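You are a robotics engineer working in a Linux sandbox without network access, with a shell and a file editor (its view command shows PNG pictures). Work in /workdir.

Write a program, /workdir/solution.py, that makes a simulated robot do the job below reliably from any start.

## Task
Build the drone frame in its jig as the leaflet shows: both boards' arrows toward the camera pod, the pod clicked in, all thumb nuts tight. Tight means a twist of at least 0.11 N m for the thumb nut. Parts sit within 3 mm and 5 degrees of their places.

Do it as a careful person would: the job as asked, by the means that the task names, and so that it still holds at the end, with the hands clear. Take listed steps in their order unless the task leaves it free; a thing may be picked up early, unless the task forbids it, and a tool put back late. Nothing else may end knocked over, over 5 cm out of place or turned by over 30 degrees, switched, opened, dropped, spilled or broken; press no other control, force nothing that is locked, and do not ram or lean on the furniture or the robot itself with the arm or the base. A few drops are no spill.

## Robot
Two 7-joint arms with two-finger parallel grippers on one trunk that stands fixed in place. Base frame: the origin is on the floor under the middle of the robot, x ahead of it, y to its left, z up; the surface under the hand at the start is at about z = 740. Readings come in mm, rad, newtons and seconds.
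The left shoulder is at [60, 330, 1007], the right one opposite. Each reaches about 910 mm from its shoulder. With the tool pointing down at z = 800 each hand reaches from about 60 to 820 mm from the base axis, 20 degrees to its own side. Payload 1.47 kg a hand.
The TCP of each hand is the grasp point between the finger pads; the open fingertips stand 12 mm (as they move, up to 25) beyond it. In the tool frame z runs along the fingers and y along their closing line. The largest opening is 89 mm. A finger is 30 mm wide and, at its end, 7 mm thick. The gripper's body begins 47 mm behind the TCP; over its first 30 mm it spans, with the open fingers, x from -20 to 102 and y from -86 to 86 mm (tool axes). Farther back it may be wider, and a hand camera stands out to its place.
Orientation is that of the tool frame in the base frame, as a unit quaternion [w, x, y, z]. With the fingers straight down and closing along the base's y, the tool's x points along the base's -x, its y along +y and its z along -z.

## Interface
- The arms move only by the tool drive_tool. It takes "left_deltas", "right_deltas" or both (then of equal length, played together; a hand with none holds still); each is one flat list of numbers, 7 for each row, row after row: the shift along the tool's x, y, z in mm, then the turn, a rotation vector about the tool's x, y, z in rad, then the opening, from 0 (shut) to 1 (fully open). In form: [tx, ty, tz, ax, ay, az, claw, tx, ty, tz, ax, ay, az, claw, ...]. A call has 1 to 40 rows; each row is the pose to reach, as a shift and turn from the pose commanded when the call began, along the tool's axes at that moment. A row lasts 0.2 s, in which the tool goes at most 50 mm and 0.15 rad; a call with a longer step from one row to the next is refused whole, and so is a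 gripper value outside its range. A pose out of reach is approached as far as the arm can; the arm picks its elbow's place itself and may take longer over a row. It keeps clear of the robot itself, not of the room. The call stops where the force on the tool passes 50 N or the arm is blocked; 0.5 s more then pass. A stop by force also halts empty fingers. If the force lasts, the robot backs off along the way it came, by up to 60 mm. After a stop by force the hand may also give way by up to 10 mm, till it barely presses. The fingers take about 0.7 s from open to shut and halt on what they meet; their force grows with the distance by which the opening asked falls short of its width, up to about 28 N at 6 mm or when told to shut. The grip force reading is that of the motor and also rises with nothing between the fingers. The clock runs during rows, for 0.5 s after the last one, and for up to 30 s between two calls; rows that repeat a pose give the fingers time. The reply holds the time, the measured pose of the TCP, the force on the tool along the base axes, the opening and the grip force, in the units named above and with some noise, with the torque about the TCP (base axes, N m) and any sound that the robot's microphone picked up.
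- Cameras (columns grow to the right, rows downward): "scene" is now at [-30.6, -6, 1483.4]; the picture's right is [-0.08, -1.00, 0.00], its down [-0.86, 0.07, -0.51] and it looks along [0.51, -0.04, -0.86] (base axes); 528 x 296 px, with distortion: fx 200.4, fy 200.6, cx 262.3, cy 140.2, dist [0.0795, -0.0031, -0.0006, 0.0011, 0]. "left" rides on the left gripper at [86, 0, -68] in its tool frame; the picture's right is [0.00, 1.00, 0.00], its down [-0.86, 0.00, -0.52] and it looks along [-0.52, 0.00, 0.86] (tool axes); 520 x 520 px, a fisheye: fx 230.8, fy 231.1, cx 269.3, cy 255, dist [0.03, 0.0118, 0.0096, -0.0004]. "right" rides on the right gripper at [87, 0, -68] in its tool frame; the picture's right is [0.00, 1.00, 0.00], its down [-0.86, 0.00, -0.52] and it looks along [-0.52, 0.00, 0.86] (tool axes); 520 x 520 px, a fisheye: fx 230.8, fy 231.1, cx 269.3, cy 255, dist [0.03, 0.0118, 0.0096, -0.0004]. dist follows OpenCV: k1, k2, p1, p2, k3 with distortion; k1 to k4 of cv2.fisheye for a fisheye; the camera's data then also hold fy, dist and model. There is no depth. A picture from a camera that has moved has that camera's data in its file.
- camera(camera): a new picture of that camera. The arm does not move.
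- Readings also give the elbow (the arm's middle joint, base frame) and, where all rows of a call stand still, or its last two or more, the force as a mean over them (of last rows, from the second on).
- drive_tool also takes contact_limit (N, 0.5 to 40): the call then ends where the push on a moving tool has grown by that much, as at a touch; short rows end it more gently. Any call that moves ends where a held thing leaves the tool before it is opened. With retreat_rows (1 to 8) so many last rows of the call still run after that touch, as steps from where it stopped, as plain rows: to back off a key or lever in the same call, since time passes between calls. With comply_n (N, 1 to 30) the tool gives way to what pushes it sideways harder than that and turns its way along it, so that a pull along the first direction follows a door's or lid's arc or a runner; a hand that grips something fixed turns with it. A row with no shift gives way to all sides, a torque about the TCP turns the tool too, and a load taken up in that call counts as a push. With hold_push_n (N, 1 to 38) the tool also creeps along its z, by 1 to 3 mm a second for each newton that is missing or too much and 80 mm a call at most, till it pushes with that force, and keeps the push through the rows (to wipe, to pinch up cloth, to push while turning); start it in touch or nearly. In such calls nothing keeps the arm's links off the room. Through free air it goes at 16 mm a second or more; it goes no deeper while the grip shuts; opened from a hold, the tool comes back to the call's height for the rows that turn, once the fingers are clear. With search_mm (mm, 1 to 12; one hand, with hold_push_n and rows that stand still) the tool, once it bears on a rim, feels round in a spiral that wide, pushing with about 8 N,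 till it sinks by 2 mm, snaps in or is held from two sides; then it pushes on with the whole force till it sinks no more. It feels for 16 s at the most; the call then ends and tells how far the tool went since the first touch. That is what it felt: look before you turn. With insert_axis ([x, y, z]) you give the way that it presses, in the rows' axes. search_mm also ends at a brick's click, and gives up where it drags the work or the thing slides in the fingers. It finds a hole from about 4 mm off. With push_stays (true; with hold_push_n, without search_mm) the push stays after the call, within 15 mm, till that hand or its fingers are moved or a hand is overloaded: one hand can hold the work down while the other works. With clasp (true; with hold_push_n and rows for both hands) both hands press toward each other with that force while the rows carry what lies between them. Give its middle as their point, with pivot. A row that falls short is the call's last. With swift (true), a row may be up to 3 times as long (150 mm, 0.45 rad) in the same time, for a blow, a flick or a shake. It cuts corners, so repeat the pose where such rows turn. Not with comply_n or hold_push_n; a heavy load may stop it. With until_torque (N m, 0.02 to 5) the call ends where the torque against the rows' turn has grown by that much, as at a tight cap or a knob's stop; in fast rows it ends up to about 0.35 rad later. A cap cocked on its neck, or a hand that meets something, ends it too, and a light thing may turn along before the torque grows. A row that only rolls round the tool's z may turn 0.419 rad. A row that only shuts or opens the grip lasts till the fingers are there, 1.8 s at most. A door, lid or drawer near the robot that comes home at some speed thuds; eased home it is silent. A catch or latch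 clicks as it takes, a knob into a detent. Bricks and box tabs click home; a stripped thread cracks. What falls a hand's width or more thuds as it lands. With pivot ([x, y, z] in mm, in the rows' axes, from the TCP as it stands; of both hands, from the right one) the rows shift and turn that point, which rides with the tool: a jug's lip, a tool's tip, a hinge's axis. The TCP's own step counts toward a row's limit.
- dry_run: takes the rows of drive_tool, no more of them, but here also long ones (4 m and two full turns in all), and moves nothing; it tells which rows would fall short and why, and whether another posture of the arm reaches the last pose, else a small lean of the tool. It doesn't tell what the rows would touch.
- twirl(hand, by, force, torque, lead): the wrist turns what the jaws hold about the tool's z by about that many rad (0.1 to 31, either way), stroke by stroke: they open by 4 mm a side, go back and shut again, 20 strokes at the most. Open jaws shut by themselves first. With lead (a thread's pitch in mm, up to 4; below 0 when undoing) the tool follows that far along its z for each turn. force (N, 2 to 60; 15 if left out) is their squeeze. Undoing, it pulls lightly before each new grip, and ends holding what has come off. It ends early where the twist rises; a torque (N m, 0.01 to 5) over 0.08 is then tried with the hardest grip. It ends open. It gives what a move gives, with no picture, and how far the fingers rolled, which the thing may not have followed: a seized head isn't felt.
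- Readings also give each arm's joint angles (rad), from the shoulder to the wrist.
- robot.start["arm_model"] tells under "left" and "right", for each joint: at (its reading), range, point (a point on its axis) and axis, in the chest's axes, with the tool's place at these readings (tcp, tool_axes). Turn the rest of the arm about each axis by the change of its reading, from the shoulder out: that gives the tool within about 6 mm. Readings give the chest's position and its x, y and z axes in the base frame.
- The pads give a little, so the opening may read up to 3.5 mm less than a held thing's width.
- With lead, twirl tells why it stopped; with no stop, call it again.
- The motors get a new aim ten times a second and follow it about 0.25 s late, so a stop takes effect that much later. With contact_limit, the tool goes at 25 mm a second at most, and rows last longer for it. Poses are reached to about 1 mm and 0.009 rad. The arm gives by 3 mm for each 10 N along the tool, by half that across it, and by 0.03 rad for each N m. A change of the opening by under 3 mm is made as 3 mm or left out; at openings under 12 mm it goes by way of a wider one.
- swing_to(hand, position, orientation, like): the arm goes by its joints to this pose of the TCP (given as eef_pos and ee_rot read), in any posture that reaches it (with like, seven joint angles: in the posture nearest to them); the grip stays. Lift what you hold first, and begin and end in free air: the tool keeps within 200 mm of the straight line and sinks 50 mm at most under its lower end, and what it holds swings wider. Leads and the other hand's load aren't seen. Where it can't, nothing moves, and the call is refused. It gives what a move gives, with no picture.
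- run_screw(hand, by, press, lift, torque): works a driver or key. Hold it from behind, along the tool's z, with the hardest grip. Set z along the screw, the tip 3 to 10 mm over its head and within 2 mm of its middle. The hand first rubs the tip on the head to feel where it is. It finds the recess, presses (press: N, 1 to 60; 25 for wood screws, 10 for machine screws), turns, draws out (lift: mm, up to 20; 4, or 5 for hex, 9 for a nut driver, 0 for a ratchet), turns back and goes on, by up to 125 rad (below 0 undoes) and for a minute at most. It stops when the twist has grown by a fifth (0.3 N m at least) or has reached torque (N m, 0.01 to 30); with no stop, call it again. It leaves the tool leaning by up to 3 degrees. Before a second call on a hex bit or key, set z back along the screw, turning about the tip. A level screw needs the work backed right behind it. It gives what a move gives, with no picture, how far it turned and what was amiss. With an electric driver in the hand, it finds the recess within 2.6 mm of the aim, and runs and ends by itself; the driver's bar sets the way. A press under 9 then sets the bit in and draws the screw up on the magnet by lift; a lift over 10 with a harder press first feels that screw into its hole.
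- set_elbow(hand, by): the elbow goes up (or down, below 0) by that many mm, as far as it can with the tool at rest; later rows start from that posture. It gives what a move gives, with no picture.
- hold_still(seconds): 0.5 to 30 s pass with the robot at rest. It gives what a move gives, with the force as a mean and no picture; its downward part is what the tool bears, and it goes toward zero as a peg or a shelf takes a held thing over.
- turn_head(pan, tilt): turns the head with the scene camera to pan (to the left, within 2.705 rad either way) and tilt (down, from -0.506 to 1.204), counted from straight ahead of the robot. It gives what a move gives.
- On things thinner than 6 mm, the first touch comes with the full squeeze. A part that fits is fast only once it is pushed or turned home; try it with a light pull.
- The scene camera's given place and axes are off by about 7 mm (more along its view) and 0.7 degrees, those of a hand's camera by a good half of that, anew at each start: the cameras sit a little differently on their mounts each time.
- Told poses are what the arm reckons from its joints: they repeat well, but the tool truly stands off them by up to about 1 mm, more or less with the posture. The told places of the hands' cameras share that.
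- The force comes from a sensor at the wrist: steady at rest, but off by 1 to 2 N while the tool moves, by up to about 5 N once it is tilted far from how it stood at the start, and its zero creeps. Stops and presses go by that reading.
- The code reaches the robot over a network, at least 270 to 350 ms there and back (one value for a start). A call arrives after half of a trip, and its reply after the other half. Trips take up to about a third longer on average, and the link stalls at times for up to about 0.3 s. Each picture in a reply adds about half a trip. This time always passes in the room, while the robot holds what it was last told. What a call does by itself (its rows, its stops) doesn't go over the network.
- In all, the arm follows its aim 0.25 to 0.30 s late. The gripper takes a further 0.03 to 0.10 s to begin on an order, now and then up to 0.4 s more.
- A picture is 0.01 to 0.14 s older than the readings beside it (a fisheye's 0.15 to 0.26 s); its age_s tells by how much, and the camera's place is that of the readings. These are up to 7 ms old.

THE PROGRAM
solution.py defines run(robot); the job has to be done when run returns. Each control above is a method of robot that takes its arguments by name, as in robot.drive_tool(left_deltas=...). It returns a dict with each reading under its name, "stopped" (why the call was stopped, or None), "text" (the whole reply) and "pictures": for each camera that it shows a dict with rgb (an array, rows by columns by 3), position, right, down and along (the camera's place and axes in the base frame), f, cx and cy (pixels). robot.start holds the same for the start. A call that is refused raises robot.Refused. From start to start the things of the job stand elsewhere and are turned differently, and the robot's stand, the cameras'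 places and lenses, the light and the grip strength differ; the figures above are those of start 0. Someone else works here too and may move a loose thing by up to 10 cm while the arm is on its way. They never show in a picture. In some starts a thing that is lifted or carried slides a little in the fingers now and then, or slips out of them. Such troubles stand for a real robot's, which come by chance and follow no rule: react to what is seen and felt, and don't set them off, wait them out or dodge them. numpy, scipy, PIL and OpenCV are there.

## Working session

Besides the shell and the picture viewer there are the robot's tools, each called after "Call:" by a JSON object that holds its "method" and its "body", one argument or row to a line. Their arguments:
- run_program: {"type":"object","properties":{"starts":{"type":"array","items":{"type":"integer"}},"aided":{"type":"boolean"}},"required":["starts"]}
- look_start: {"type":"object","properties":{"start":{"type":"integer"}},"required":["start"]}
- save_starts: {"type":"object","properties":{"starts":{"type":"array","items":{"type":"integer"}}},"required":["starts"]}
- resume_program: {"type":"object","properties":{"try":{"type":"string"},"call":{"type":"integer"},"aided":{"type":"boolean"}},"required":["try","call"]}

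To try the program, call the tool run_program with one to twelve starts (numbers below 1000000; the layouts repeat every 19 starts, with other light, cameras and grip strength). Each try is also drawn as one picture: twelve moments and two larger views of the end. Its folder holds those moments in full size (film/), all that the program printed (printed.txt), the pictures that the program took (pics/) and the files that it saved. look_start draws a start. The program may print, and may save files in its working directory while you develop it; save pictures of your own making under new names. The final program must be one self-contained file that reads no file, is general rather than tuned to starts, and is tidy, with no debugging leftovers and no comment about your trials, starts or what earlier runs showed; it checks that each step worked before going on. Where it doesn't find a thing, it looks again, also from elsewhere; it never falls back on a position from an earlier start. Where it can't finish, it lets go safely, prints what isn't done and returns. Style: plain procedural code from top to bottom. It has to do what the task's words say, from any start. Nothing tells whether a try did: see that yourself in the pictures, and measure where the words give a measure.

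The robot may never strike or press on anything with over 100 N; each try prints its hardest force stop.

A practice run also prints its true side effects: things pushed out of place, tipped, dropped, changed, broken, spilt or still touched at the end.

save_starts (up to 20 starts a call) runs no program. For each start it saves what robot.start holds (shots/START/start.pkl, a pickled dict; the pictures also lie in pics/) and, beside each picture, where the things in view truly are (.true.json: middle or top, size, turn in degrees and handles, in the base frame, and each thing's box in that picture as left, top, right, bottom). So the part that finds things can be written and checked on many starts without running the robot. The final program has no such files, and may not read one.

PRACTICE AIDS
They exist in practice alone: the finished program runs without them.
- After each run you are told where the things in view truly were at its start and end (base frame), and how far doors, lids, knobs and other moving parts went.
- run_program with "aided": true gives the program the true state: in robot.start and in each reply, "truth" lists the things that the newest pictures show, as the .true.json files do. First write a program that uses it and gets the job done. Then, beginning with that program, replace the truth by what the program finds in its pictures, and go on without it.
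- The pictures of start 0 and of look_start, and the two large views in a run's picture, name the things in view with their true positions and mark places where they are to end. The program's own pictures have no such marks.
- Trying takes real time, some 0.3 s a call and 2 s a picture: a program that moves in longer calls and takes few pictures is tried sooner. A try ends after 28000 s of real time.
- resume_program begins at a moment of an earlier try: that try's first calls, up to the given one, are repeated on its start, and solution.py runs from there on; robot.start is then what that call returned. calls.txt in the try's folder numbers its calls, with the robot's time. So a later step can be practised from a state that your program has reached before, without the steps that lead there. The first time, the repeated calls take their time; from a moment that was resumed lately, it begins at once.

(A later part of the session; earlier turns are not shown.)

View /workdir/tmp/a.png

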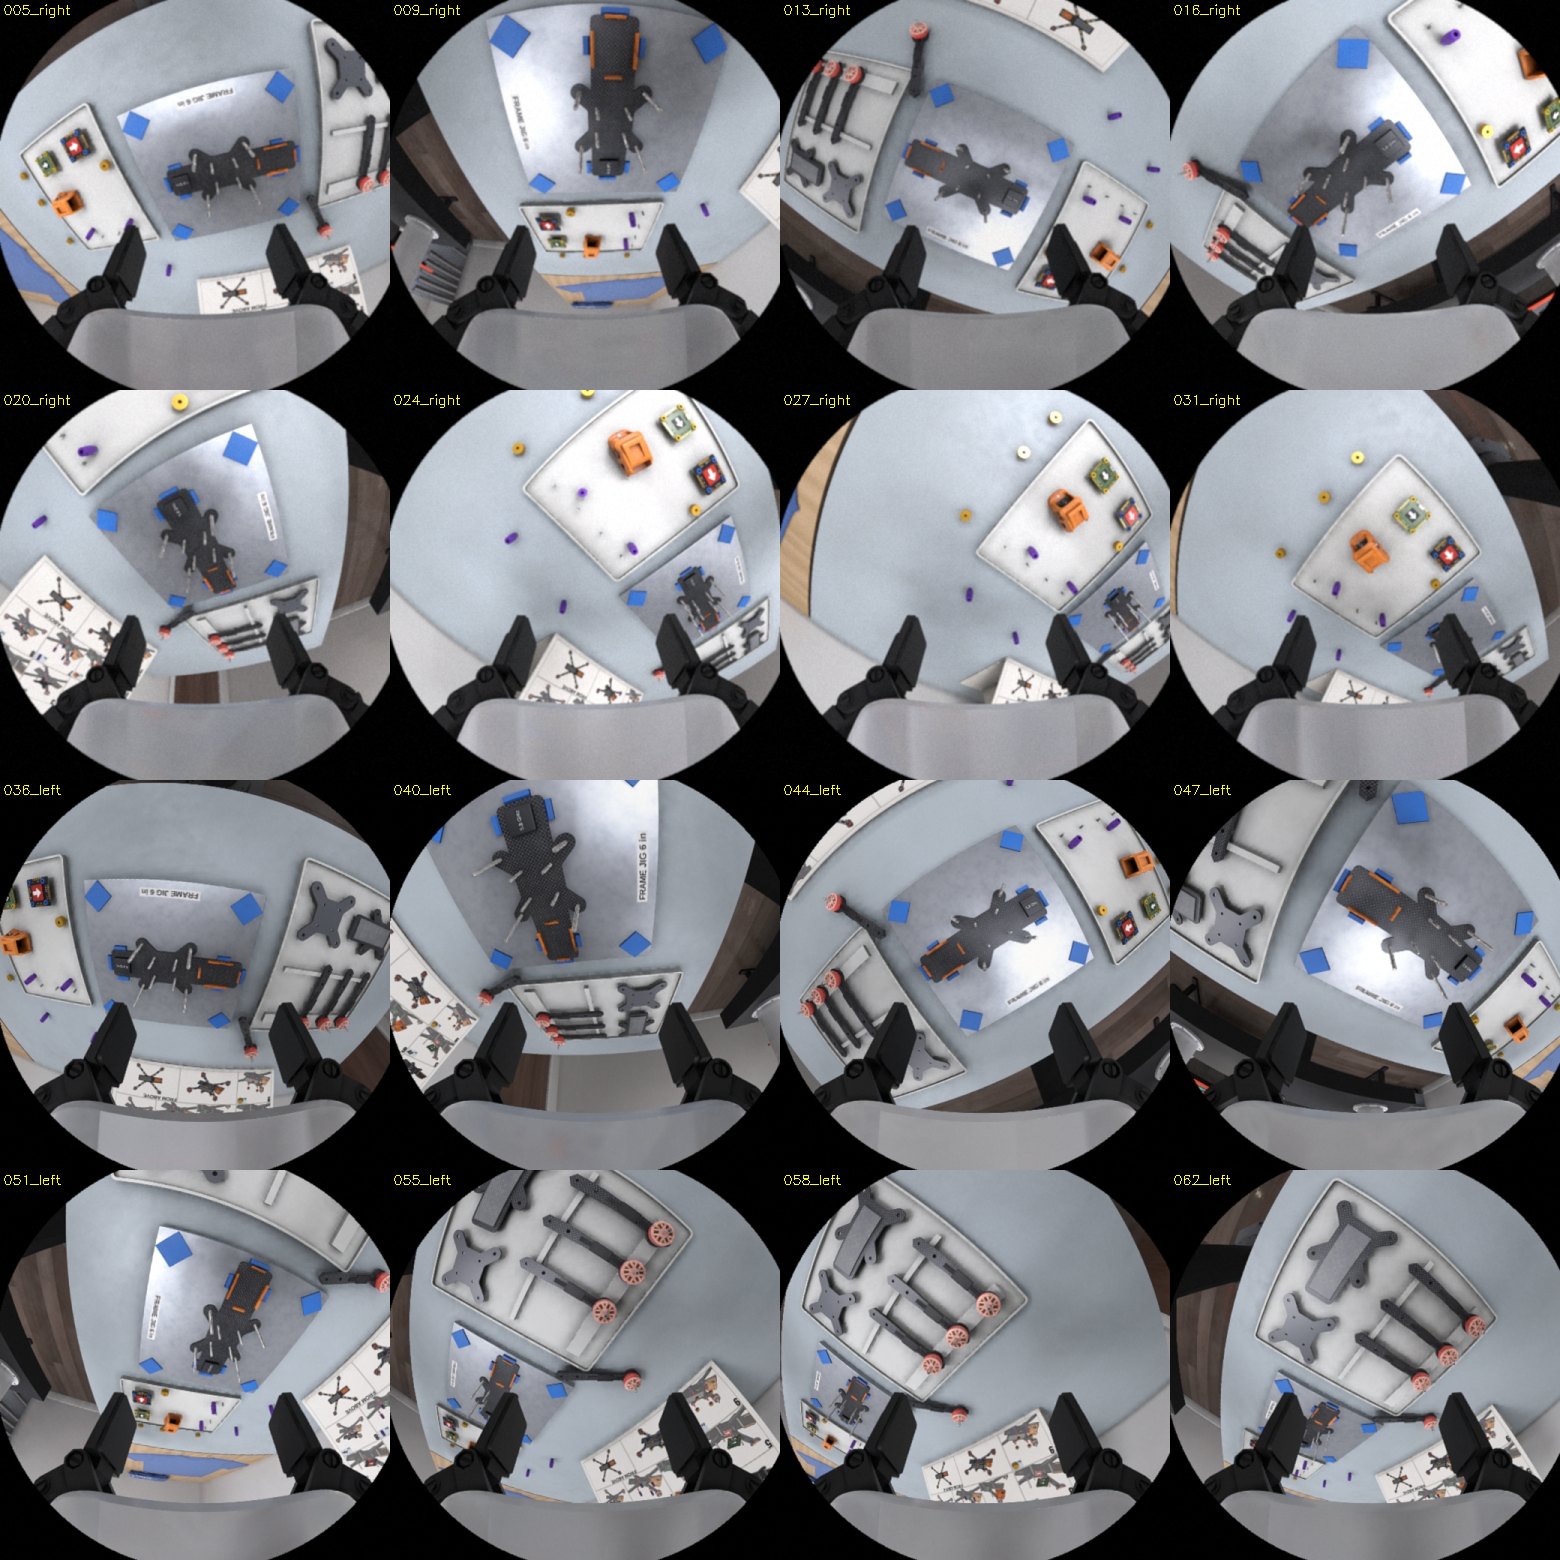

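Call:
{"method": "run_program", "body": {
  "starts": [20,21,23,25,26,28,30,31,32,35,36,37]
}}

```text
start 20: the program ran to its end; ended at 84 s after 51 calls; force stops 0; side effects: none; picture: runs/015_start20/film.png
truly, at the start (base frame, mm): motor arm middle [564.0, 275.0, 772.0], turned -4.0 degrees; motor arm middle [560.0, 217.0, 772.0], turned -4.0 degrees; motor arm middle [556.0, 159.0, 772.0], turned -4.0 degrees; motor arm middle [568.0, 74.0, 772.0], turned 21.0 degrees; middle plate middle [412.0, 128.0, 755.0], turned -94.0 degrees; top plate middle [420.0, 245.0, 756.0], turned -94.0 degrees; speed controller middle [418.0, -310.0, 757.0], turned -90.0 degrees; flight controller middle [418.0, -392.0, 757.0], turned -90.0 degrees; spacer middle [638.0, -248.0, 754.0], turned 132.0 degrees; spacer middle [656.0, -451.0, 754.0], turned -8.0 degrees; spacer middle [574.0, -304.0, 759.0], turned 97.0 degrees; spacer middle [638.0, -284.0, 754.0], turned 96.0 degrees; thumb nut middle [497.0, -308.0, 751.0], turned 75.0 degrees; thumb nut middle [344.0, -487.0, 745.0], turned -84.0 degrees; thumb nut middle [521.0, -546.0, 745.0], turned 114.0 degrees; thumb nut middle [360.0, -356.0, 745.0], turned 120.0 degrees
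truly, at the end (base frame, mm): motor arm middle [564.0, 275.0, 772.0], turned -4.0 degrees; motor arm middle [560.0, 217.0, 772.0], turned -4.0 degrees; motor arm middle [556.0, 159.0, 772.0], turned -4.0 degrees; motor arm middle [568.0, 74.0, 772.0], turned 21.0 degrees; middle plate middle [412.0, 128.0, 755.0], turned -94.0 degrees; top plate middle [420.0, 245.0, 756.0], turned -94.0 degrees; speed controller middle [418.0, -310.0, 757.0], turned -90.0 degrees; flight controller middle [418.0, -392.0, 757.0], turned -90.0 degrees; spacer middle [638.0, -248.0, 754.0], turned 132.0 degrees; spacer middle [656.0, -451.0, 754.0], turned -8.0 degrees; spacer middle [574.0, -304.0, 759.0], turned 97.0 degrees; spacer middle [638.0, -284.0, 754.0], turned 96.0 degrees; thumb nut middle [497.0, -308.0, 751.0], turned 75.0 degrees; thumb nut middle [344.0, -487.0, 745.0], turned -84.0 degrees; thumb nut middle [521.0, -546.0, 745.0], turned 114.0 degrees; thumb nut middle [360.0, -356.0, 745.0], turned 120.0 degrees
[0 0s] rough (528.4 -98.6 753.0 | 89.9 t0.0)
[16 27s] calibrate right [-0.88  3.81  5.  ] [-1.44  1.49  7.41] (530.2 -99.8 752.3 | 90.0 t0.0) 1.0 597
[41 68s] calibrate left [-0.88 -0.78 -1.6 ] [-7.38  6.07 -0.44] (530.4 -98.9 752.2 | 90.1 t0.0) 1.0 611
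real 111 s, began 08:07:31

start 21: the program ran to its end; ended at 84 s after 51 calls; force stops 0; side effects: none; picture: runs/015_start21/film.png
truly, at the start (base frame, mm): motor arm middle [559.0, 326.0, 772.0], turned -9.0 degrees; motor arm middle [549.0, 269.0, 772.0], turned -9.0 degrees; motor arm middle [540.0, 212.0, 772.0], turned -9.0 degrees; motor arm middle [531.0, 155.0, 772.0], turned -9.0 degrees; middle plate middle [394.0, 194.0, 755.0], turned -99.0 degrees; top plate middle [412.0, 309.0, 756.0], turned -99.0 degrees; speed controller middle [367.0, -236.0, 757.0], turned -90.0 degrees; flight controller middle [366.0, -318.0, 757.0], turned -90.0 degrees; spacer middle [668.0, -299.0, 754.0], turned 117.0 degrees; spacer middle [581.0, -421.0, 754.0], turned 168.0 degrees; spacer middle [604.0, -389.0, 754.0], turned -113.0 degrees; spacer middle [551.0, -229.0, 759.0], turned -146.0 degrees; thumb nut middle [383.0, -428.0, 745.0], turned 177.0 degrees; thumb nut middle [292.0, -434.0, 745.0], turned -161.0 degrees; thumb nut middle [462.0, -347.0, 751.0], turned -80.0 degrees; thumb nut middle [432.0, -199.0, 751.0], turned -50.0 degrees
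truly, at the end (base frame, mm): motor arm middle [559.0, 326.0, 772.0], turned -9.0 degrees; motor arm middle [549.0, 269.0, 772.0], turned -9.0 degrees; motor arm middle [540.0, 212.0, 772.0], turned -9.0 degrees; motor arm middle [531.0, 155.0, 772.0], turned -9.0 degrees; middle plate middle [394.0, 194.0, 755.0], turned -99.0 degrees; top plate middle [412.0, 309.0, 756.0], turned -99.0 degrees; speed controller middle [367.0, -236.0, 757.0], turned -90.0 degrees; flight controller middle [366.0, -318.0, 757.0], turned -90.0 degrees; spacer middle [668.0, -299.0, 754.0], turned 117.0 degrees; spacer middle [581.0, -421.0, 754.0], turned 168.0 degrees; spacer middle [604.0, -389.0, 754.0], turned -113.0 degrees; spacer middle [551.0, -229.0, 759.0], turned -146.0 degrees; thumb nut middle [383.0, -428.0, 745.0], turned 177.0 degrees; thumb nut middle [292.0, -434.0, 745.0], turned -161.0 degrees; thumb nut middle [462.0, -347.0, 751.0], turned -80.0 degrees; camera pod middle [433.0, -278.0, 766.0], turned -90.0 degrees
[0 0s] rough (485.2 -45.2 753.0 | 90.4 t0.0)
[16 27s] calibrate right [-2.12  2.44  3.67] [ 2.63 -0.77  4.07] (479.9 -49.7 752.6 | 89.8 t0.0) 1.0 606
[41 68s] calibrate left [-2.07  0.24 -6.  ] [ 8.1  -4.37  4.93] (480.0 -50.5 752.6 | 90.1 t0.0) 1.0 606
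real 96 s, began 08:08:18

start 23: the program ran to its end; ended at 80 s after 51 calls; force stops 0; side effects: none; picture: runs/015_start23/film.png
truly, at the start (base frame, mm): motor arm middle [645.0, 370.0, 771.0], turned -2.0 degrees; motor arm middle [678.0, 246.0, 759.0], turned 87.0 degrees; motor arm middle [574.0, 308.0, 772.0], turned 6.0 degrees; motor arm middle [559.0, 198.0, 772.0], turned 0.0 degrees; middle plate middle [418.0, 215.0, 755.0], turned -90.0 degrees; top plate middle [418.0, 332.0, 756.0], turned -90.0 degrees; speed controller middle [418.0, -210.0, 757.0], turned -90.0 degrees; flight controller middle [418.0, -292.0, 757.0], turned -90.0 degrees; spacer middle [574.0, -207.0, 759.0], turned 163.0 degrees; spacer middle [653.0, -206.0, 754.0], turned -90.0 degrees; spacer middle [740.0, -163.0, 754.0], turned 1.0 degrees; spacer middle [660.0, -291.0, 754.0], turned -143.0 degrees; thumb nut middle [403.0, -150.0, 745.0], turned -66.0 degrees; thumb nut middle [461.0, -174.0, 751.0], turned 106.0 degrees; thumb nut middle [462.0, -383.0, 745.0], turned 2.0 degrees; thumb nut middle [349.0, -140.0, 745.0], turned 17.0 degrees
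truly, at the end (base frame, mm): motor arm middle [645.0, 370.0, 771.0], turned -2.0 degrees; motor arm middle [678.0, 246.0, 759.0], turned 87.0 degrees; motor arm middle [574.0, 308.0, 772.0], turned 6.0 degrees; motor arm middle [559.0, 198.0, 772.0], turned 0.0 degrees; middle plate middle [418.0, 215.0, 755.0], turned -90.0 degrees; top plate middle [418.0, 332.0, 756.0], turned -90.0 degrees; speed controller middle [418.0, -210.0, 757.0], turned -90.0 degrees; flight controller middle [418.0, -292.0, 757.0], turned -90.0 degrees; spacer middle [574.0, -207.0, 759.0], turned 163.0 degrees; spacer middle [653.0, -206.0, 754.0], turned -90.0 degrees; spacer middle [740.0, -163.0, 754.0], turned 1.0 degrees; spacer middle [660.0, -291.0, 754.0], turned -143.0 degrees; thumb nut middle [403.0, -150.0, 745.0], turned -66.0 degrees; thumb nut middle [462.0, -383.0, 745.0], turned 2.0 degrees; thumb nut middle [349.0, -140.0, 745.0], turned 17.0 degrees; camera pod middle [500.0, -320.0, 766.0], turned 4.0 degrees
[0 0s] rough (524.5 7.7 753.0 | 89.9 t0.0)
[16 26s] calibrate right [2.13 0.08 9.1 ] [ 0.   -1.91 -4.54] (529.3 0.7 752.0 | 90.1 t0.0) 1.0 606
[41 64s] calibrate left [-1.32  1.34 -5.19] [-4.83 -6.33 -0.91] (529.4 0.2 752.0 | 89.9 t0.0) 1.0 600
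real 93 s, began 08:08:19

start 25: the program ran to its end; ended at 81 s after 51 calls; force stops 0; side effects: none; picture: runs/015_start25/film.png
truly, at the start (base frame, mm): motor arm middle [556.0, 417.0, 772.0], turned -1.0 degrees; motor arm middle [690.0, 368.0, 759.0], turned 104.0 degrees; motor arm middle [555.0, 301.0, 772.0], turned -1.0 degrees; motor arm middle [591.0, 228.0, 772.0], turned 20.0 degrees; middle plate middle [413.0, 262.0, 755.0], turned -91.0 degrees; top plate middle [414.0, 379.0, 756.0], turned -91.0 degrees; speed controller middle [446.0, -291.0, 757.0], turned 0.0 degrees; flight controller middle [528.0, -291.0, 757.0], turned 0.0 degrees; spacer middle [669.0, -121.0, 754.0], turned 5.0 degrees; spacer middle [642.0, -215.0, 754.0], turned -122.0 degrees; spacer middle [416.0, -87.0, 759.0], turned 68.0 degrees; spacer middle [734.0, -152.0, 754.0], turned 61.0 degrees; thumb nut middle [464.0, -232.0, 751.0], turned -154.0 degrees; thumb nut middle [460.0, -107.0, 751.0], turned -22.0 degrees; thumb nut middle [342.0, -276.0, 745.0], turned 140.0 degrees; thumb nut middle [531.0, -102.0, 751.0], turned -28.0 degrees
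truly, at the end (base frame, mm): motor arm middle [556.0, 417.0, 772.0], turned -1.0 degrees; motor arm middle [690.0, 368.0, 759.0], turned 104.0 degrees; motor arm middle [555.0, 301.0, 772.0], turned -1.0 degrees; motor arm middle [591.0, 228.0, 772.0], turned 20.0 degrees; middle plate middle [413.0, 262.0, 755.0], turned -91.0 degrees; top plate middle [414.0, 379.0, 756.0], turned -91.0 degrees; speed controller middle [446.0, -291.0, 757.0], turned 0.0 degrees; flight controller middle [528.0, -291.0, 757.0], turned 0.0 degrees; spacer middle [669.0, -121.0, 754.0], turned 5.0 degrees; spacer middle [642.0, -215.0, 754.0], turned -122.0 degrees; spacer middle [416.0, -87.0, 759.0], turned 68.0 degrees; spacer middle [734.0, -152.0, 754.0], turned 61.0 degrees; thumb nut middle [464.0, -232.0, 751.0], turned -154.0 degrees; thumb nut middle [460.0, -107.0, 751.0], turned -22.0 degrees; thumb nut middle [342.0, -276.0, 745.0], turned 140.0 degrees; camera pod middle [527.0, -217.0, 766.0], turned -106.0 degrees
[0 0s] rough (530.9 44.8 753.0 | 89.9 t0.0)
[16 26s] calibrate right [-1.4  -0.28  9.89] [0.87 0.16 1.31] (530.1 49.4 752.3 | 90.0 t0.0) 1.0 590
[41 65s] calibrate left [ 3.89 -0.56 -5.46] [ 1.3   3.85 -2.22] (530.4 50.2 752.2 | 90.0 t0.0) 1.0 619
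real 112 s, began 08:06:55

start 26: the program ran to its end; ended at 81 s after 51 calls; force stops 0; side effects: none; picture: runs/015_start26/film.png
truly, at the start (base frame, mm): motor arm middle [636.0, 291.0, 759.0], turned -119.0 degrees; motor arm middle [543.0, 409.0, 768.0], turned -102.0 degrees; motor arm middle [509.0, 308.0, 772.0], turned -4.0 degrees; motor arm middle [505.0, 250.0, 772.0], turned -4.0 degrees; middle plate middle [365.0, 276.0, 755.0], turned -94.0 degrees; top plate middle [373.0, 393.0, 756.0], turned -94.0 degrees; speed controller middle [368.0, -160.0, 757.0], turned -90.0 degrees; flight controller middle [368.0, -242.0, 757.0], turned -90.0 degrees; spacer middle [637.0, -101.0, 754.0], turned 177.0 degrees; spacer middle [610.0, -318.0, 754.0], turned -101.0 degrees; spacer middle [604.0, -196.0, 754.0], turned 91.0 degrees; spacer middle [687.0, -224.0, 754.0], turned 86.0 degrees; thumb nut middle [427.0, -123.0, 751.0], turned 35.0 degrees; thumb nut middle [437.0, -259.0, 751.0], turned -71.0 degrees; thumb nut middle [293.0, -147.0, 745.0], turned -125.0 degrees; thumb nut middle [436.0, -334.0, 745.0], turned -116.0 degrees
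truly, at the end (base frame, mm): motor arm middle [636.0, 291.0, 759.0], turned -119.0 degrees; motor arm middle [543.0, 409.0, 768.0], turned -102.0 degrees; motor arm middle [509.0, 308.0, 772.0], turned -4.0 degrees; motor arm middle [505.0, 250.0, 772.0], turned -4.0 degrees; middle plate middle [365.0, 276.0, 755.0], turned -94.0 degrees; top plate middle [373.0, 393.0, 756.0], turned -94.0 degrees; speed controller middle [368.0, -160.0, 757.0], turned -90.0 degrees; flight controller middle [368.0, -242.0, 757.0], turned -90.0 degrees; spacer middle [637.0, -101.0, 754.0], turned 177.0 degrees; spacer middle [610.0, -318.0, 754.0], turned -101.0 degrees; spacer middle [604.0, -196.0, 754.0], turned 91.0 degrees; spacer middle [687.0, -224.0, 754.0], turned 86.0 degrees; thumb nut middle [427.0, -123.0, 751.0], turned 35.0 degrees; thumb nut middle [293.0, -147.0, 745.0], turned -125.0 degrees; thumb nut middle [436.0, -334.0, 745.0], turned -116.0 degrees; camera pod middle [430.0, -179.0, 766.0], turned 84.0 degrees
[0 0s] rough (484.0 48.8 753.0 | 90.1 t0.0)
[16 26s] calibrate right [ 3.72 -0.5   3.18] [1.19 2.8  4.43] (480.1 50.3 752.6 | 90.1 t0.0) 1.0 600
[41 65s] calibrate left [ 2.37 -0.85 -3.16] [ 5.94 -1.47  0.93] (480.2 50.2 752.5 | 90.0 t0.0) 1.0 616
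real 109 s, began 08:06:55

start 28: the program ran to its end; ended at 83 s after 51 calls; force stops 0; side effects: none; picture: runs/015_start28/film.png
truly, at the start (base frame, mm): motor arm middle [540.0, 319.0, 772.0], turned 0.0 degrees; motor arm middle [541.0, 261.0, 772.0], turned 0.0 degrees; motor arm middle [541.0, 203.0, 772.0], turned 0.0 degrees; motor arm middle [686.0, 100.0, 759.0], turned -88.0 degrees; middle plate middle [400.0, 161.0, 755.0], turned -90.0 degrees; top plate middle [399.0, 278.0, 756.0], turned -90.0 degrees; speed controller middle [425.0, -247.0, 757.0], turned -90.0 degrees; flight controller middle [426.0, -329.0, 757.0], turned -90.0 degrees; spacer middle [617.0, -263.0, 759.0], turned 32.0 degrees; spacer middle [727.0, -173.0, 754.0], turned -19.0 degrees; spacer middle [730.0, -323.0, 754.0], turned -172.0 degrees; spacer middle [650.0, -421.0, 754.0], turned 74.0 degrees; thumb nut middle [553.0, -436.0, 745.0], turned 16.0 degrees; thumb nut middle [356.0, -279.0, 745.0], turned 174.0 degrees; thumb nut middle [459.0, -425.0, 745.0], turned 172.0 degrees; thumb nut middle [521.0, -236.0, 751.0], turned 49.0 degrees
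truly, at the end (base frame, mm): motor arm middle [540.0, 319.0, 772.0], turned 0.0 degrees; motor arm middle [541.0, 261.0, 772.0], turned 0.0 degrees; motor arm middle [541.0, 203.0, 772.0], turned 0.0 degrees; motor arm middle [686.0, 100.0, 759.0], turned -88.0 degrees; middle plate middle [400.0, 161.0, 755.0], turned -90.0 degrees; top plate middle [399.0, 278.0, 756.0], turned -90.0 degrees; speed controller middle [425.0, -247.0, 757.0], turned -90.0 degrees; flight controller middle [426.0, -329.0, 757.0], turned -90.0 degrees; spacer middle [617.0, -263.0, 759.0], turned 32.0 degrees; spacer middle [727.0, -173.0, 754.0], turned -19.0 degrees; spacer middle [730.0, -323.0, 754.0], turned -172.0 degrees; spacer middle [650.0, -421.0, 754.0], turned 74.0 degrees; thumb nut middle [553.0, -436.0, 745.0], turned 16.0 degrees; thumb nut middle [356.0, -279.0, 745.0], turned 174.0 degrees; thumb nut middle [459.0, -425.0, 745.0], turned 172.0 degrees; thumb nut middle [521.0, -236.0, 751.0], turned 49.0 degrees
[0 0s] rough (526.1 -48.8 753.0 | 90.1 t0.0)
[16 26s] calibrate right [-0.66 -2.39  0.08] [-1.59 -0.31  2.67] (529.9 -50.3 753.2 | 90.0 t0.0) 1.0 608
[41 66s] calibrate left [ 3.77  2.63 -2.35] [-0.4  -3.48 -1.6 ] (529.9 -49.6 752.2 | 90.1 t0.0) 1.0 606
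real 111 s, began 08:06:56

start 30: the program ran to its end; ended at 82 s after 51 calls; force stops 0; side effects: none; picture: runs/015_start30/film.png
truly, at the start (base frame, mm): motor arm middle [724.0, 382.0, 762.0], turned -94.0 degrees; motor arm middle [730.0, 148.0, 759.0], turned -104.0 degrees; motor arm middle [609.0, 256.0, 772.0], turned 0.0 degrees; motor arm middle [609.0, 198.0, 772.0], turned 0.0 degrees; middle plate middle [468.0, 215.0, 755.0], turned -90.0 degrees; top plate middle [468.0, 332.0, 756.0], turned -90.0 degrees; speed controller middle [474.0, -228.0, 757.0], turned -88.0 degrees; flight controller middle [477.0, -310.0, 757.0], turned -88.0 degrees; spacer middle [774.0, -120.0, 754.0], turned 129.0 degrees; spacer middle [737.0, -227.0, 754.0], turned 43.0 degrees; spacer middle [695.0, -142.0, 754.0], turned 136.0 degrees; spacer middle [643.0, -255.0, 759.0], turned -85.0 degrees; thumb nut middle [560.0, -285.0, 751.0], turned 23.0 degrees; thumb nut middle [400.0, -213.0, 745.0], turned 130.0 degrees; thumb nut middle [548.0, -332.0, 751.0], turned 128.0 degrees; thumb nut middle [613.0, -204.0, 751.0], turned 85.0 degrees
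truly, at the end (base frame, mm): motor arm middle [724.0, 382.0, 762.0], turned -94.0 degrees; motor arm middle [730.0, 148.0, 759.0], turned -104.0 degrees; motor arm middle [609.0, 256.0, 772.0], turned 0.0 degrees; motor arm middle [609.0, 198.0, 772.0], turned 0.0 degrees; middle plate middle [468.0, 215.0, 755.0], turned -90.0 degrees; top plate middle [468.0, 332.0, 756.0], turned -90.0 degrees; speed controller middle [474.0, -228.0, 757.0], turned -88.0 degrees; flight controller middle [477.0, -310.0, 757.0], turned -88.0 degrees; spacer middle [774.0, -120.0, 754.0], turned 129.0 degrees; spacer middle [737.0, -227.0, 754.0], turned 43.0 degrees; spacer middle [695.0, -142.0, 754.0], turned 136.0 degrees; spacer middle [643.0, -255.0, 759.0], turned -85.0 degrees; thumb nut middle [560.0, -285.0, 751.0], turned 23.0 degrees; thumb nut middle [400.0, -213.0, 745.0], turned 130.0 degrees; thumb nut middle [548.0, -332.0, 751.0], turned 128.0 degrees; thumb nut middle [613.0, -204.0, 751.0], turned 85.0 degrees
[0 0s] rough (574.3 3.4 753.0 | 89.9 t0.0)
[16 26s] calibrate right [-5.41  2.12  3.75] [-0.04  2.76  4.12] (581.0 -0.5 752.7 | 89.9 t0.0) 1.0 602
[41 66s] calibrate left [-0.17  1.24 -1.58] [-7.72 -0.18 -2.15] (580.1 0.2 753.2 | 90.0 t0.0) 1.0 606
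real 93 s, began 08:08:19

start 31: the program ran to its end; ended at 84 s after 51 calls; force stops 0; side effects: none; picture: runs/015_start31/film.png
truly, at the start (base frame, mm): motor arm middle [509.0, 472.0, 772.0], turned 0.0 degrees; motor arm middle [509.0, 414.0, 772.0], turned 0.0 degrees; motor arm middle [509.0, 356.0, 772.0], turned 0.0 degrees; motor arm middle [637.0, 234.0, 766.0], turned 141.0 degrees; middle plate middle [368.0, 315.0, 755.0], turned -90.0 degrees; top plate middle [368.0, 432.0, 756.0], turned -90.0 degrees; speed controller middle [368.0, -110.0, 757.0], turned -90.0 degrees; flight controller middle [368.0, -192.0, 757.0], turned -90.0 degrees; spacer middle [607.0, -113.0, 754.0], turned -37.0 degrees; spacer middle [605.0, -175.0, 754.0], turned -91.0 degrees; spacer middle [690.0, -118.0, 754.0], turned 92.0 degrees; spacer middle [678.0, -215.0, 754.0], turned -40.0 degrees; thumb nut middle [545.0, -275.0, 745.0], turned -95.0 degrees; thumb nut middle [293.0, -116.0, 745.0], turned 53.0 degrees; thumb nut middle [481.0, -244.0, 751.0], turned 93.0 degrees; thumb nut middle [448.0, -212.0, 751.0], turned 50.0 degrees
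truly, at the end (base frame, mm): motor arm middle [509.0, 472.0, 772.0], turned 0.0 degrees; motor arm middle [509.0, 414.0, 772.0], turned 0.0 degrees; motor arm middle [509.0, 356.0, 772.0], turned 0.0 degrees; motor arm middle [637.0, 234.0, 766.0], turned 141.0 degrees; middle plate middle [368.0, 315.0, 755.0], turned -90.0 degrees; top plate middle [368.0, 432.0, 756.0], turned -90.0 degrees; speed controller middle [368.0, -110.0, 757.0], turned -90.0 degrees; flight controller middle [368.0, -192.0, 757.0], turned -90.0 degrees; spacer middle [607.0, -113.0, 754.0], turned -37.0 degrees; spacer middle [605.0, -175.0, 754.0], turned -91.0 degrees; spacer middle [690.0, -118.0, 754.0], turned 92.0 degrees; spacer middle [678.0, -215.0, 754.0], turned -40.0 degrees; thumb nut middle [545.0, -275.0, 745.0], turned -95.0 degrees; thumb nut middle [293.0, -116.0, 745.0], turned 53.0 degrees; thumb nut middle [481.0, -244.0, 751.0], turned 93.0 degrees; thumb nut middle [448.0, -212.0, 751.0], turned 50.0 degrees
[0 0s] rough (478.8 104.5 753.0 | 90.4 t0.0)
[16 27s] calibrate right [-2.51  1.34 -8.3 ] [-6.48  1.97  2.12] (480.7 100.6 753.8 | 89.8 t0.0) 1.0 594
[41 68s] calibrate left [-3.3   2.21  6.16] [ 4.68 -2.23  1.97] (480.1 100.6 752.5 | 90.2 t0.0) 1.0 602
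real 113 s, began 08:06:56

start 32: the program ran to its end; ended at 82 s after 51 calls; force stops 0; side effects: none; picture: runs/015_start32/film.png
truly, at the start (base frame, mm): motor arm middle [618.0, 461.0, 772.0], turned 0.0 degrees; motor arm middle [618.0, 403.0, 772.0], turned 0.0 degrees; motor arm middle [652.0, 343.0, 772.0], turned -10.0 degrees; motor arm middle [618.0, 287.0, 772.0], turned 0.0 degrees; middle plate middle [477.0, 304.0, 755.0], turned -90.0 degrees; top plate middle [476.0, 421.0, 756.0], turned -90.0 degrees; speed controller middle [468.0, -110.0, 757.0], turned -90.0 degrees; flight controller middle [468.0, -192.0, 757.0], turned -90.0 degrees; spacer middle [621.0, -156.0, 759.0], turned 151.0 degrees; spacer middle [653.0, -273.0, 754.0], turned -179.0 degrees; spacer middle [731.0, -112.0, 754.0], turned 136.0 degrees; spacer middle [785.0, -138.0, 754.0], turned -99.0 degrees; thumb nut middle [522.0, -85.0, 751.0], turned 123.0 degrees; thumb nut middle [550.0, -120.0, 751.0], turned 103.0 degrees; thumb nut middle [582.0, -50.0, 745.0], turned 129.0 degrees; thumb nut middle [521.0, -44.0, 745.0], turned -55.0 degrees
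truly, at the end (base frame, mm): motor arm middle [618.0, 461.0, 772.0], turned 0.0 degrees; motor arm middle [618.0, 403.0, 772.0], turned 0.0 degrees; motor arm middle [652.0, 343.0, 772.0], turned -10.0 degrees; motor arm middle [618.0, 287.0, 772.0], turned 0.0 degrees; middle plate middle [477.0, 304.0, 755.0], turned -90.0 degrees; top plate middle [476.0, 421.0, 756.0], turned -90.0 degrees; speed controller middle [468.0, -110.0, 757.0], turned -90.0 degrees; flight controller middle [468.0, -192.0, 757.0], turned -90.0 degrees; spacer middle [621.0, -156.0, 759.0], turned 151.0 degrees; spacer middle [653.0, -273.0, 754.0], turned -179.0 degrees; spacer middle [731.0, -112.0, 754.0], turned 136.0 degrees; spacer middle [785.0, -138.0, 754.0], turned -99.0 degrees; thumb nut middle [522.0, -85.0, 751.0], turned 123.0 degrees; thumb nut middle [550.0, -120.0, 751.0], turned 103.0 degrees; thumb nut middle [582.0, -50.0, 745.0], turned 129.0 degrees; thumb nut middle [521.0, -44.0, 745.0], turned -55.0 degrees
[0 0s] rough (577.9 94.3 753.0 | 89.6 t0.0)
[16 26s] calibrate right [-0.32  2.11 -2.36] [ 6.62 -0.64 -2.63] (580.3 100.8 752.1 | 89.9 t0.0) 1.0 549
[41 66s] calibrate left [2.92 0.94 2.09] [ 1.22  4.78 -1.92] (580.0 100.2 752.5 | 89.8 t0.0) 1.0 604
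real 106 s, began 08:07:31

start 35: the program ran to its end; ended at 84 s after 51 calls; force stops 0; side effects: none; picture: runs/015_start35/film.png
truly, at the start (base frame, mm): motor arm middle [607.0, 359.0, 772.0], turned -9.0 degrees; motor arm middle [598.0, 302.0, 772.0], turned -9.0 degrees; motor arm middle [590.0, 245.0, 772.0], turned -9.0 degrees; motor arm middle [641.0, 174.0, 776.0], turned 159.0 degrees; middle plate middle [444.0, 225.0, 755.0], turned -99.0 degrees; top plate middle [461.0, 341.0, 756.0], turned -99.0 degrees; speed controller middle [418.0, -210.0, 757.0], turned -90.0 degrees; flight controller middle [418.0, -292.0, 757.0], turned -90.0 degrees; spacer middle [572.0, -386.0, 754.0], turned 42.0 degrees; spacer middle [694.0, -215.0, 754.0], turned 2.0 degrees; spacer middle [595.0, -201.0, 759.0], turned 124.0 degrees; spacer middle [605.0, -140.0, 754.0], turned -138.0 degrees; thumb nut middle [461.0, -145.0, 745.0], turned 132.0 degrees; thumb nut middle [490.0, -313.0, 751.0], turned 27.0 degrees; thumb nut middle [343.0, -307.0, 745.0], turned -26.0 degrees; thumb nut middle [506.0, -179.0, 751.0], turned -150.0 degrees
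truly, at the end (base frame, mm): motor arm middle [607.0, 359.0, 772.0], turned -9.0 degrees; motor arm middle [598.0, 302.0, 772.0], turned -9.0 degrees; motor arm middle [590.0, 245.0, 772.0], turned -9.0 degrees; motor arm middle [641.0, 174.0, 776.0], turned 159.0 degrees; middle plate middle [444.0, 225.0, 755.0], turned -99.0 degrees; top plate middle [461.0, 341.0, 756.0], turned -99.0 degrees; speed controller middle [418.0, -210.0, 757.0], turned -90.0 degrees; flight controller middle [418.0, -292.0, 757.0], turned -90.0 degrees; spacer middle [572.0, -386.0, 754.0], turned 42.0 degrees; spacer middle [694.0, -215.0, 754.0], turned 2.0 degrees; spacer middle [595.0, -201.0, 759.0], turned 124.0 degrees; spacer middle [605.0, -140.0, 754.0], turned -138.0 degrees; thumb nut middle [461.0, -145.0, 745.0], turned 132.0 degrees; thumb nut middle [490.0, -313.0, 751.0], turned 27.0 degrees; thumb nut middle [343.0, -307.0, 745.0], turned -26.0 degrees; camera pod middle [510.0, -236.0, 766.0], turned -45.0 degrees
[0 0s] rough (532.2 -5.1 753.0 | 89.9 t0.0)
[16 27s] calibrate right [ 2.51  0.83 -4.48] [-2.4   0.88 -1.13] (529.3 0.2 752.2 | 90.1 t0.0) 1.0 601
[41 68s] calibrate left [ 0.7  -4.01  8.46] [ 0.98  3.07 -0.37] (528.4 -0.6 752.3 | 90.0 t0.0) 1.0 606
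real 93 s, began 08:08:17

start 36: the program ran to its end; ended at 81 s after 51 calls; force stops 0; side effects: none; picture: runs/015_start36/film.png
truly, at the start (base frame, mm): motor arm middle [548.0, 364.0, 772.0], turned -3.0 degrees; motor arm middle [656.0, 308.0, 762.0], turned 90.0 degrees; motor arm middle [541.0, 248.0, 772.0], turned -3.0 degrees; motor arm middle [655.0, 174.0, 767.0], turned 164.0 degrees; middle plate middle [397.0, 216.0, 755.0], turned -93.0 degrees; top plate middle [404.0, 333.0, 756.0], turned -93.0 degrees; speed controller middle [418.0, -210.0, 757.0], turned -90.0 degrees; flight controller middle [418.0, -292.0, 757.0], turned -90.0 degrees; spacer middle [591.0, -293.0, 759.0], turned 39.0 degrees; spacer middle [585.0, -143.0, 754.0], turned 92.0 degrees; spacer middle [659.0, -270.0, 754.0], turned -7.0 degrees; spacer middle [757.0, -225.0, 754.0], turned -59.0 degrees; thumb nut middle [515.0, -386.0, 745.0], turned 172.0 degrees; thumb nut middle [388.0, -383.0, 745.0], turned 9.0 degrees; thumb nut middle [468.0, -386.0, 745.0], turned -171.0 degrees; thumb nut middle [512.0, -342.0, 751.0], turned 64.0 degrees
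truly, at the end (base frame, mm): motor arm middle [548.0, 364.0, 772.0], turned -3.0 degrees; motor arm middle [656.0, 308.0, 762.0], turned 90.0 degrees; motor arm middle [541.0, 248.0, 772.0], turned -3.0 degrees; motor arm middle [655.0, 174.0, 767.0], turned 164.0 degrees; middle plate middle [397.0, 216.0, 755.0], turned -93.0 degrees; top plate middle [404.0, 333.0, 756.0], turned -93.0 degrees; speed controller middle [418.0, -210.0, 757.0], turned -90.0 degrees; flight controller middle [418.0, -292.0, 757.0], turned -90.0 degrees; spacer middle [591.0, -293.0, 759.0], turned 39.0 degrees; spacer middle [585.0, -143.0, 754.0], turned 92.0 degrees; spacer middle [659.0, -270.0, 754.0], turned -7.0 degrees; spacer middle [757.0, -225.0, 754.0], turned -59.0 degrees; thumb nut middle [515.0, -386.0, 745.0], turned 172.0 degrees; thumb nut middle [388.0, -383.0, 745.0], turned 9.0 degrees; thumb nut middle [468.0, -386.0, 745.0], turned -171.0 degrees; thumb nut middle [512.0, -342.0, 751.0], turned 64.0 degrees
[0 0s] rough (530.4 0.4 753.0 | 90.5 t0.0)
[16 26s] calibrate right [-1.7   0.32  8.11] [-9.24 -2.83 -4.  ] (531.0 -0.3 752.8 | 89.9 t0.0) 0.98 597
[41 66s] calibrate left [-1.68  4.11 -5.56] [8.97 5.35 5.49] (529.9 0.1 752.2 | 90.2 t0.0) 1.0 591
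real 104 s, began 08:07:33

start 37: the program ran to its end; ended at 79 s after 51 calls; force stops 0; side effects: none; picture: runs/015_start37/film.png
truly, at the start (base frame, mm): motor arm middle [650.0, 368.0, 772.0], turned 2.0 degrees; motor arm middle [652.0, 310.0, 772.0], turned 2.0 degrees; motor arm middle [654.0, 252.0, 772.0], turned 2.0 degrees; motor arm middle [787.0, 257.0, 759.0], turned -99.0 degrees; middle plate middle [514.0, 206.0, 755.0], turned -88.0 degrees; top plate middle [510.0, 323.0, 756.0], turned -88.0 degrees; speed controller middle [504.0, -245.0, 757.0], turned -87.0 degrees; flight controller middle [507.0, -327.0, 757.0], turned -87.0 degrees; spacer middle [760.0, -180.0, 754.0], turned 65.0 degrees; spacer middle [793.0, -123.0, 754.0], turned 44.0 degrees; spacer middle [753.0, -149.0, 754.0], turned -44.0 degrees; spacer middle [694.0, -142.0, 754.0], turned 105.0 degrees; thumb nut middle [447.0, -243.0, 745.0], turned 168.0 degrees; thumb nut middle [634.0, -361.0, 751.0], turned -88.0 degrees; thumb nut middle [611.0, -158.0, 745.0], turned -179.0 degrees; thumb nut middle [569.0, -149.0, 745.0], turned 12.0 degrees
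truly, at the end (base frame, mm): motor arm middle [650.0, 368.0, 772.0], turned 2.0 degrees; motor arm middle [652.0, 310.0, 772.0], turned 2.0 degrees; motor arm middle [654.0, 252.0, 772.0], turned 2.0 degrees; motor arm middle [787.0, 257.0, 759.0], turned -99.0 degrees; middle plate middle [514.0, 206.0, 755.0], turned -88.0 degrees; top plate middle [510.0, 323.0, 756.0], turned -88.0 degrees; speed controller middle [504.0, -245.0, 757.0], turned -87.0 degrees; flight controller middle [507.0, -327.0, 757.0], turned -87.0 degrees; spacer middle [760.0, -180.0, 754.0], turned 65.0 degrees; spacer middle [793.0, -123.0, 754.0], turned 44.0 degrees; spacer middle [753.0, -149.0, 754.0], turned -44.0 degrees; spacer middle [694.0, -142.0, 754.0], turned 105.0 degrees; thumb nut middle [447.0, -243.0, 745.0], turned 168.0 degrees; thumb nut middle [634.0, -361.0, 751.0], turned -88.0 degrees; thumb nut middle [611.0, -158.0, 745.0], turned -179.0 degrees; thumb nut middle [569.0, -149.0, 745.0], turned 12.0 degrees
[0 0s] rough (627.9 -0.5 753.0 | 89.7 t0.0)
[16 26s] calibrate right [ 0.01  2.94 -0.62] [-1.    1.32  9.12] (630.0 -0.2 752.5 | 90.0 t0.0) 1.0 589
[41 64s] calibrate left [-2.82  2.29  2.93] [1.24 2.4  5.69] (629.8 0.1 752.8 | 89.9 t0.0) 1.0 594
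real 105 s, began 08:07:33
```

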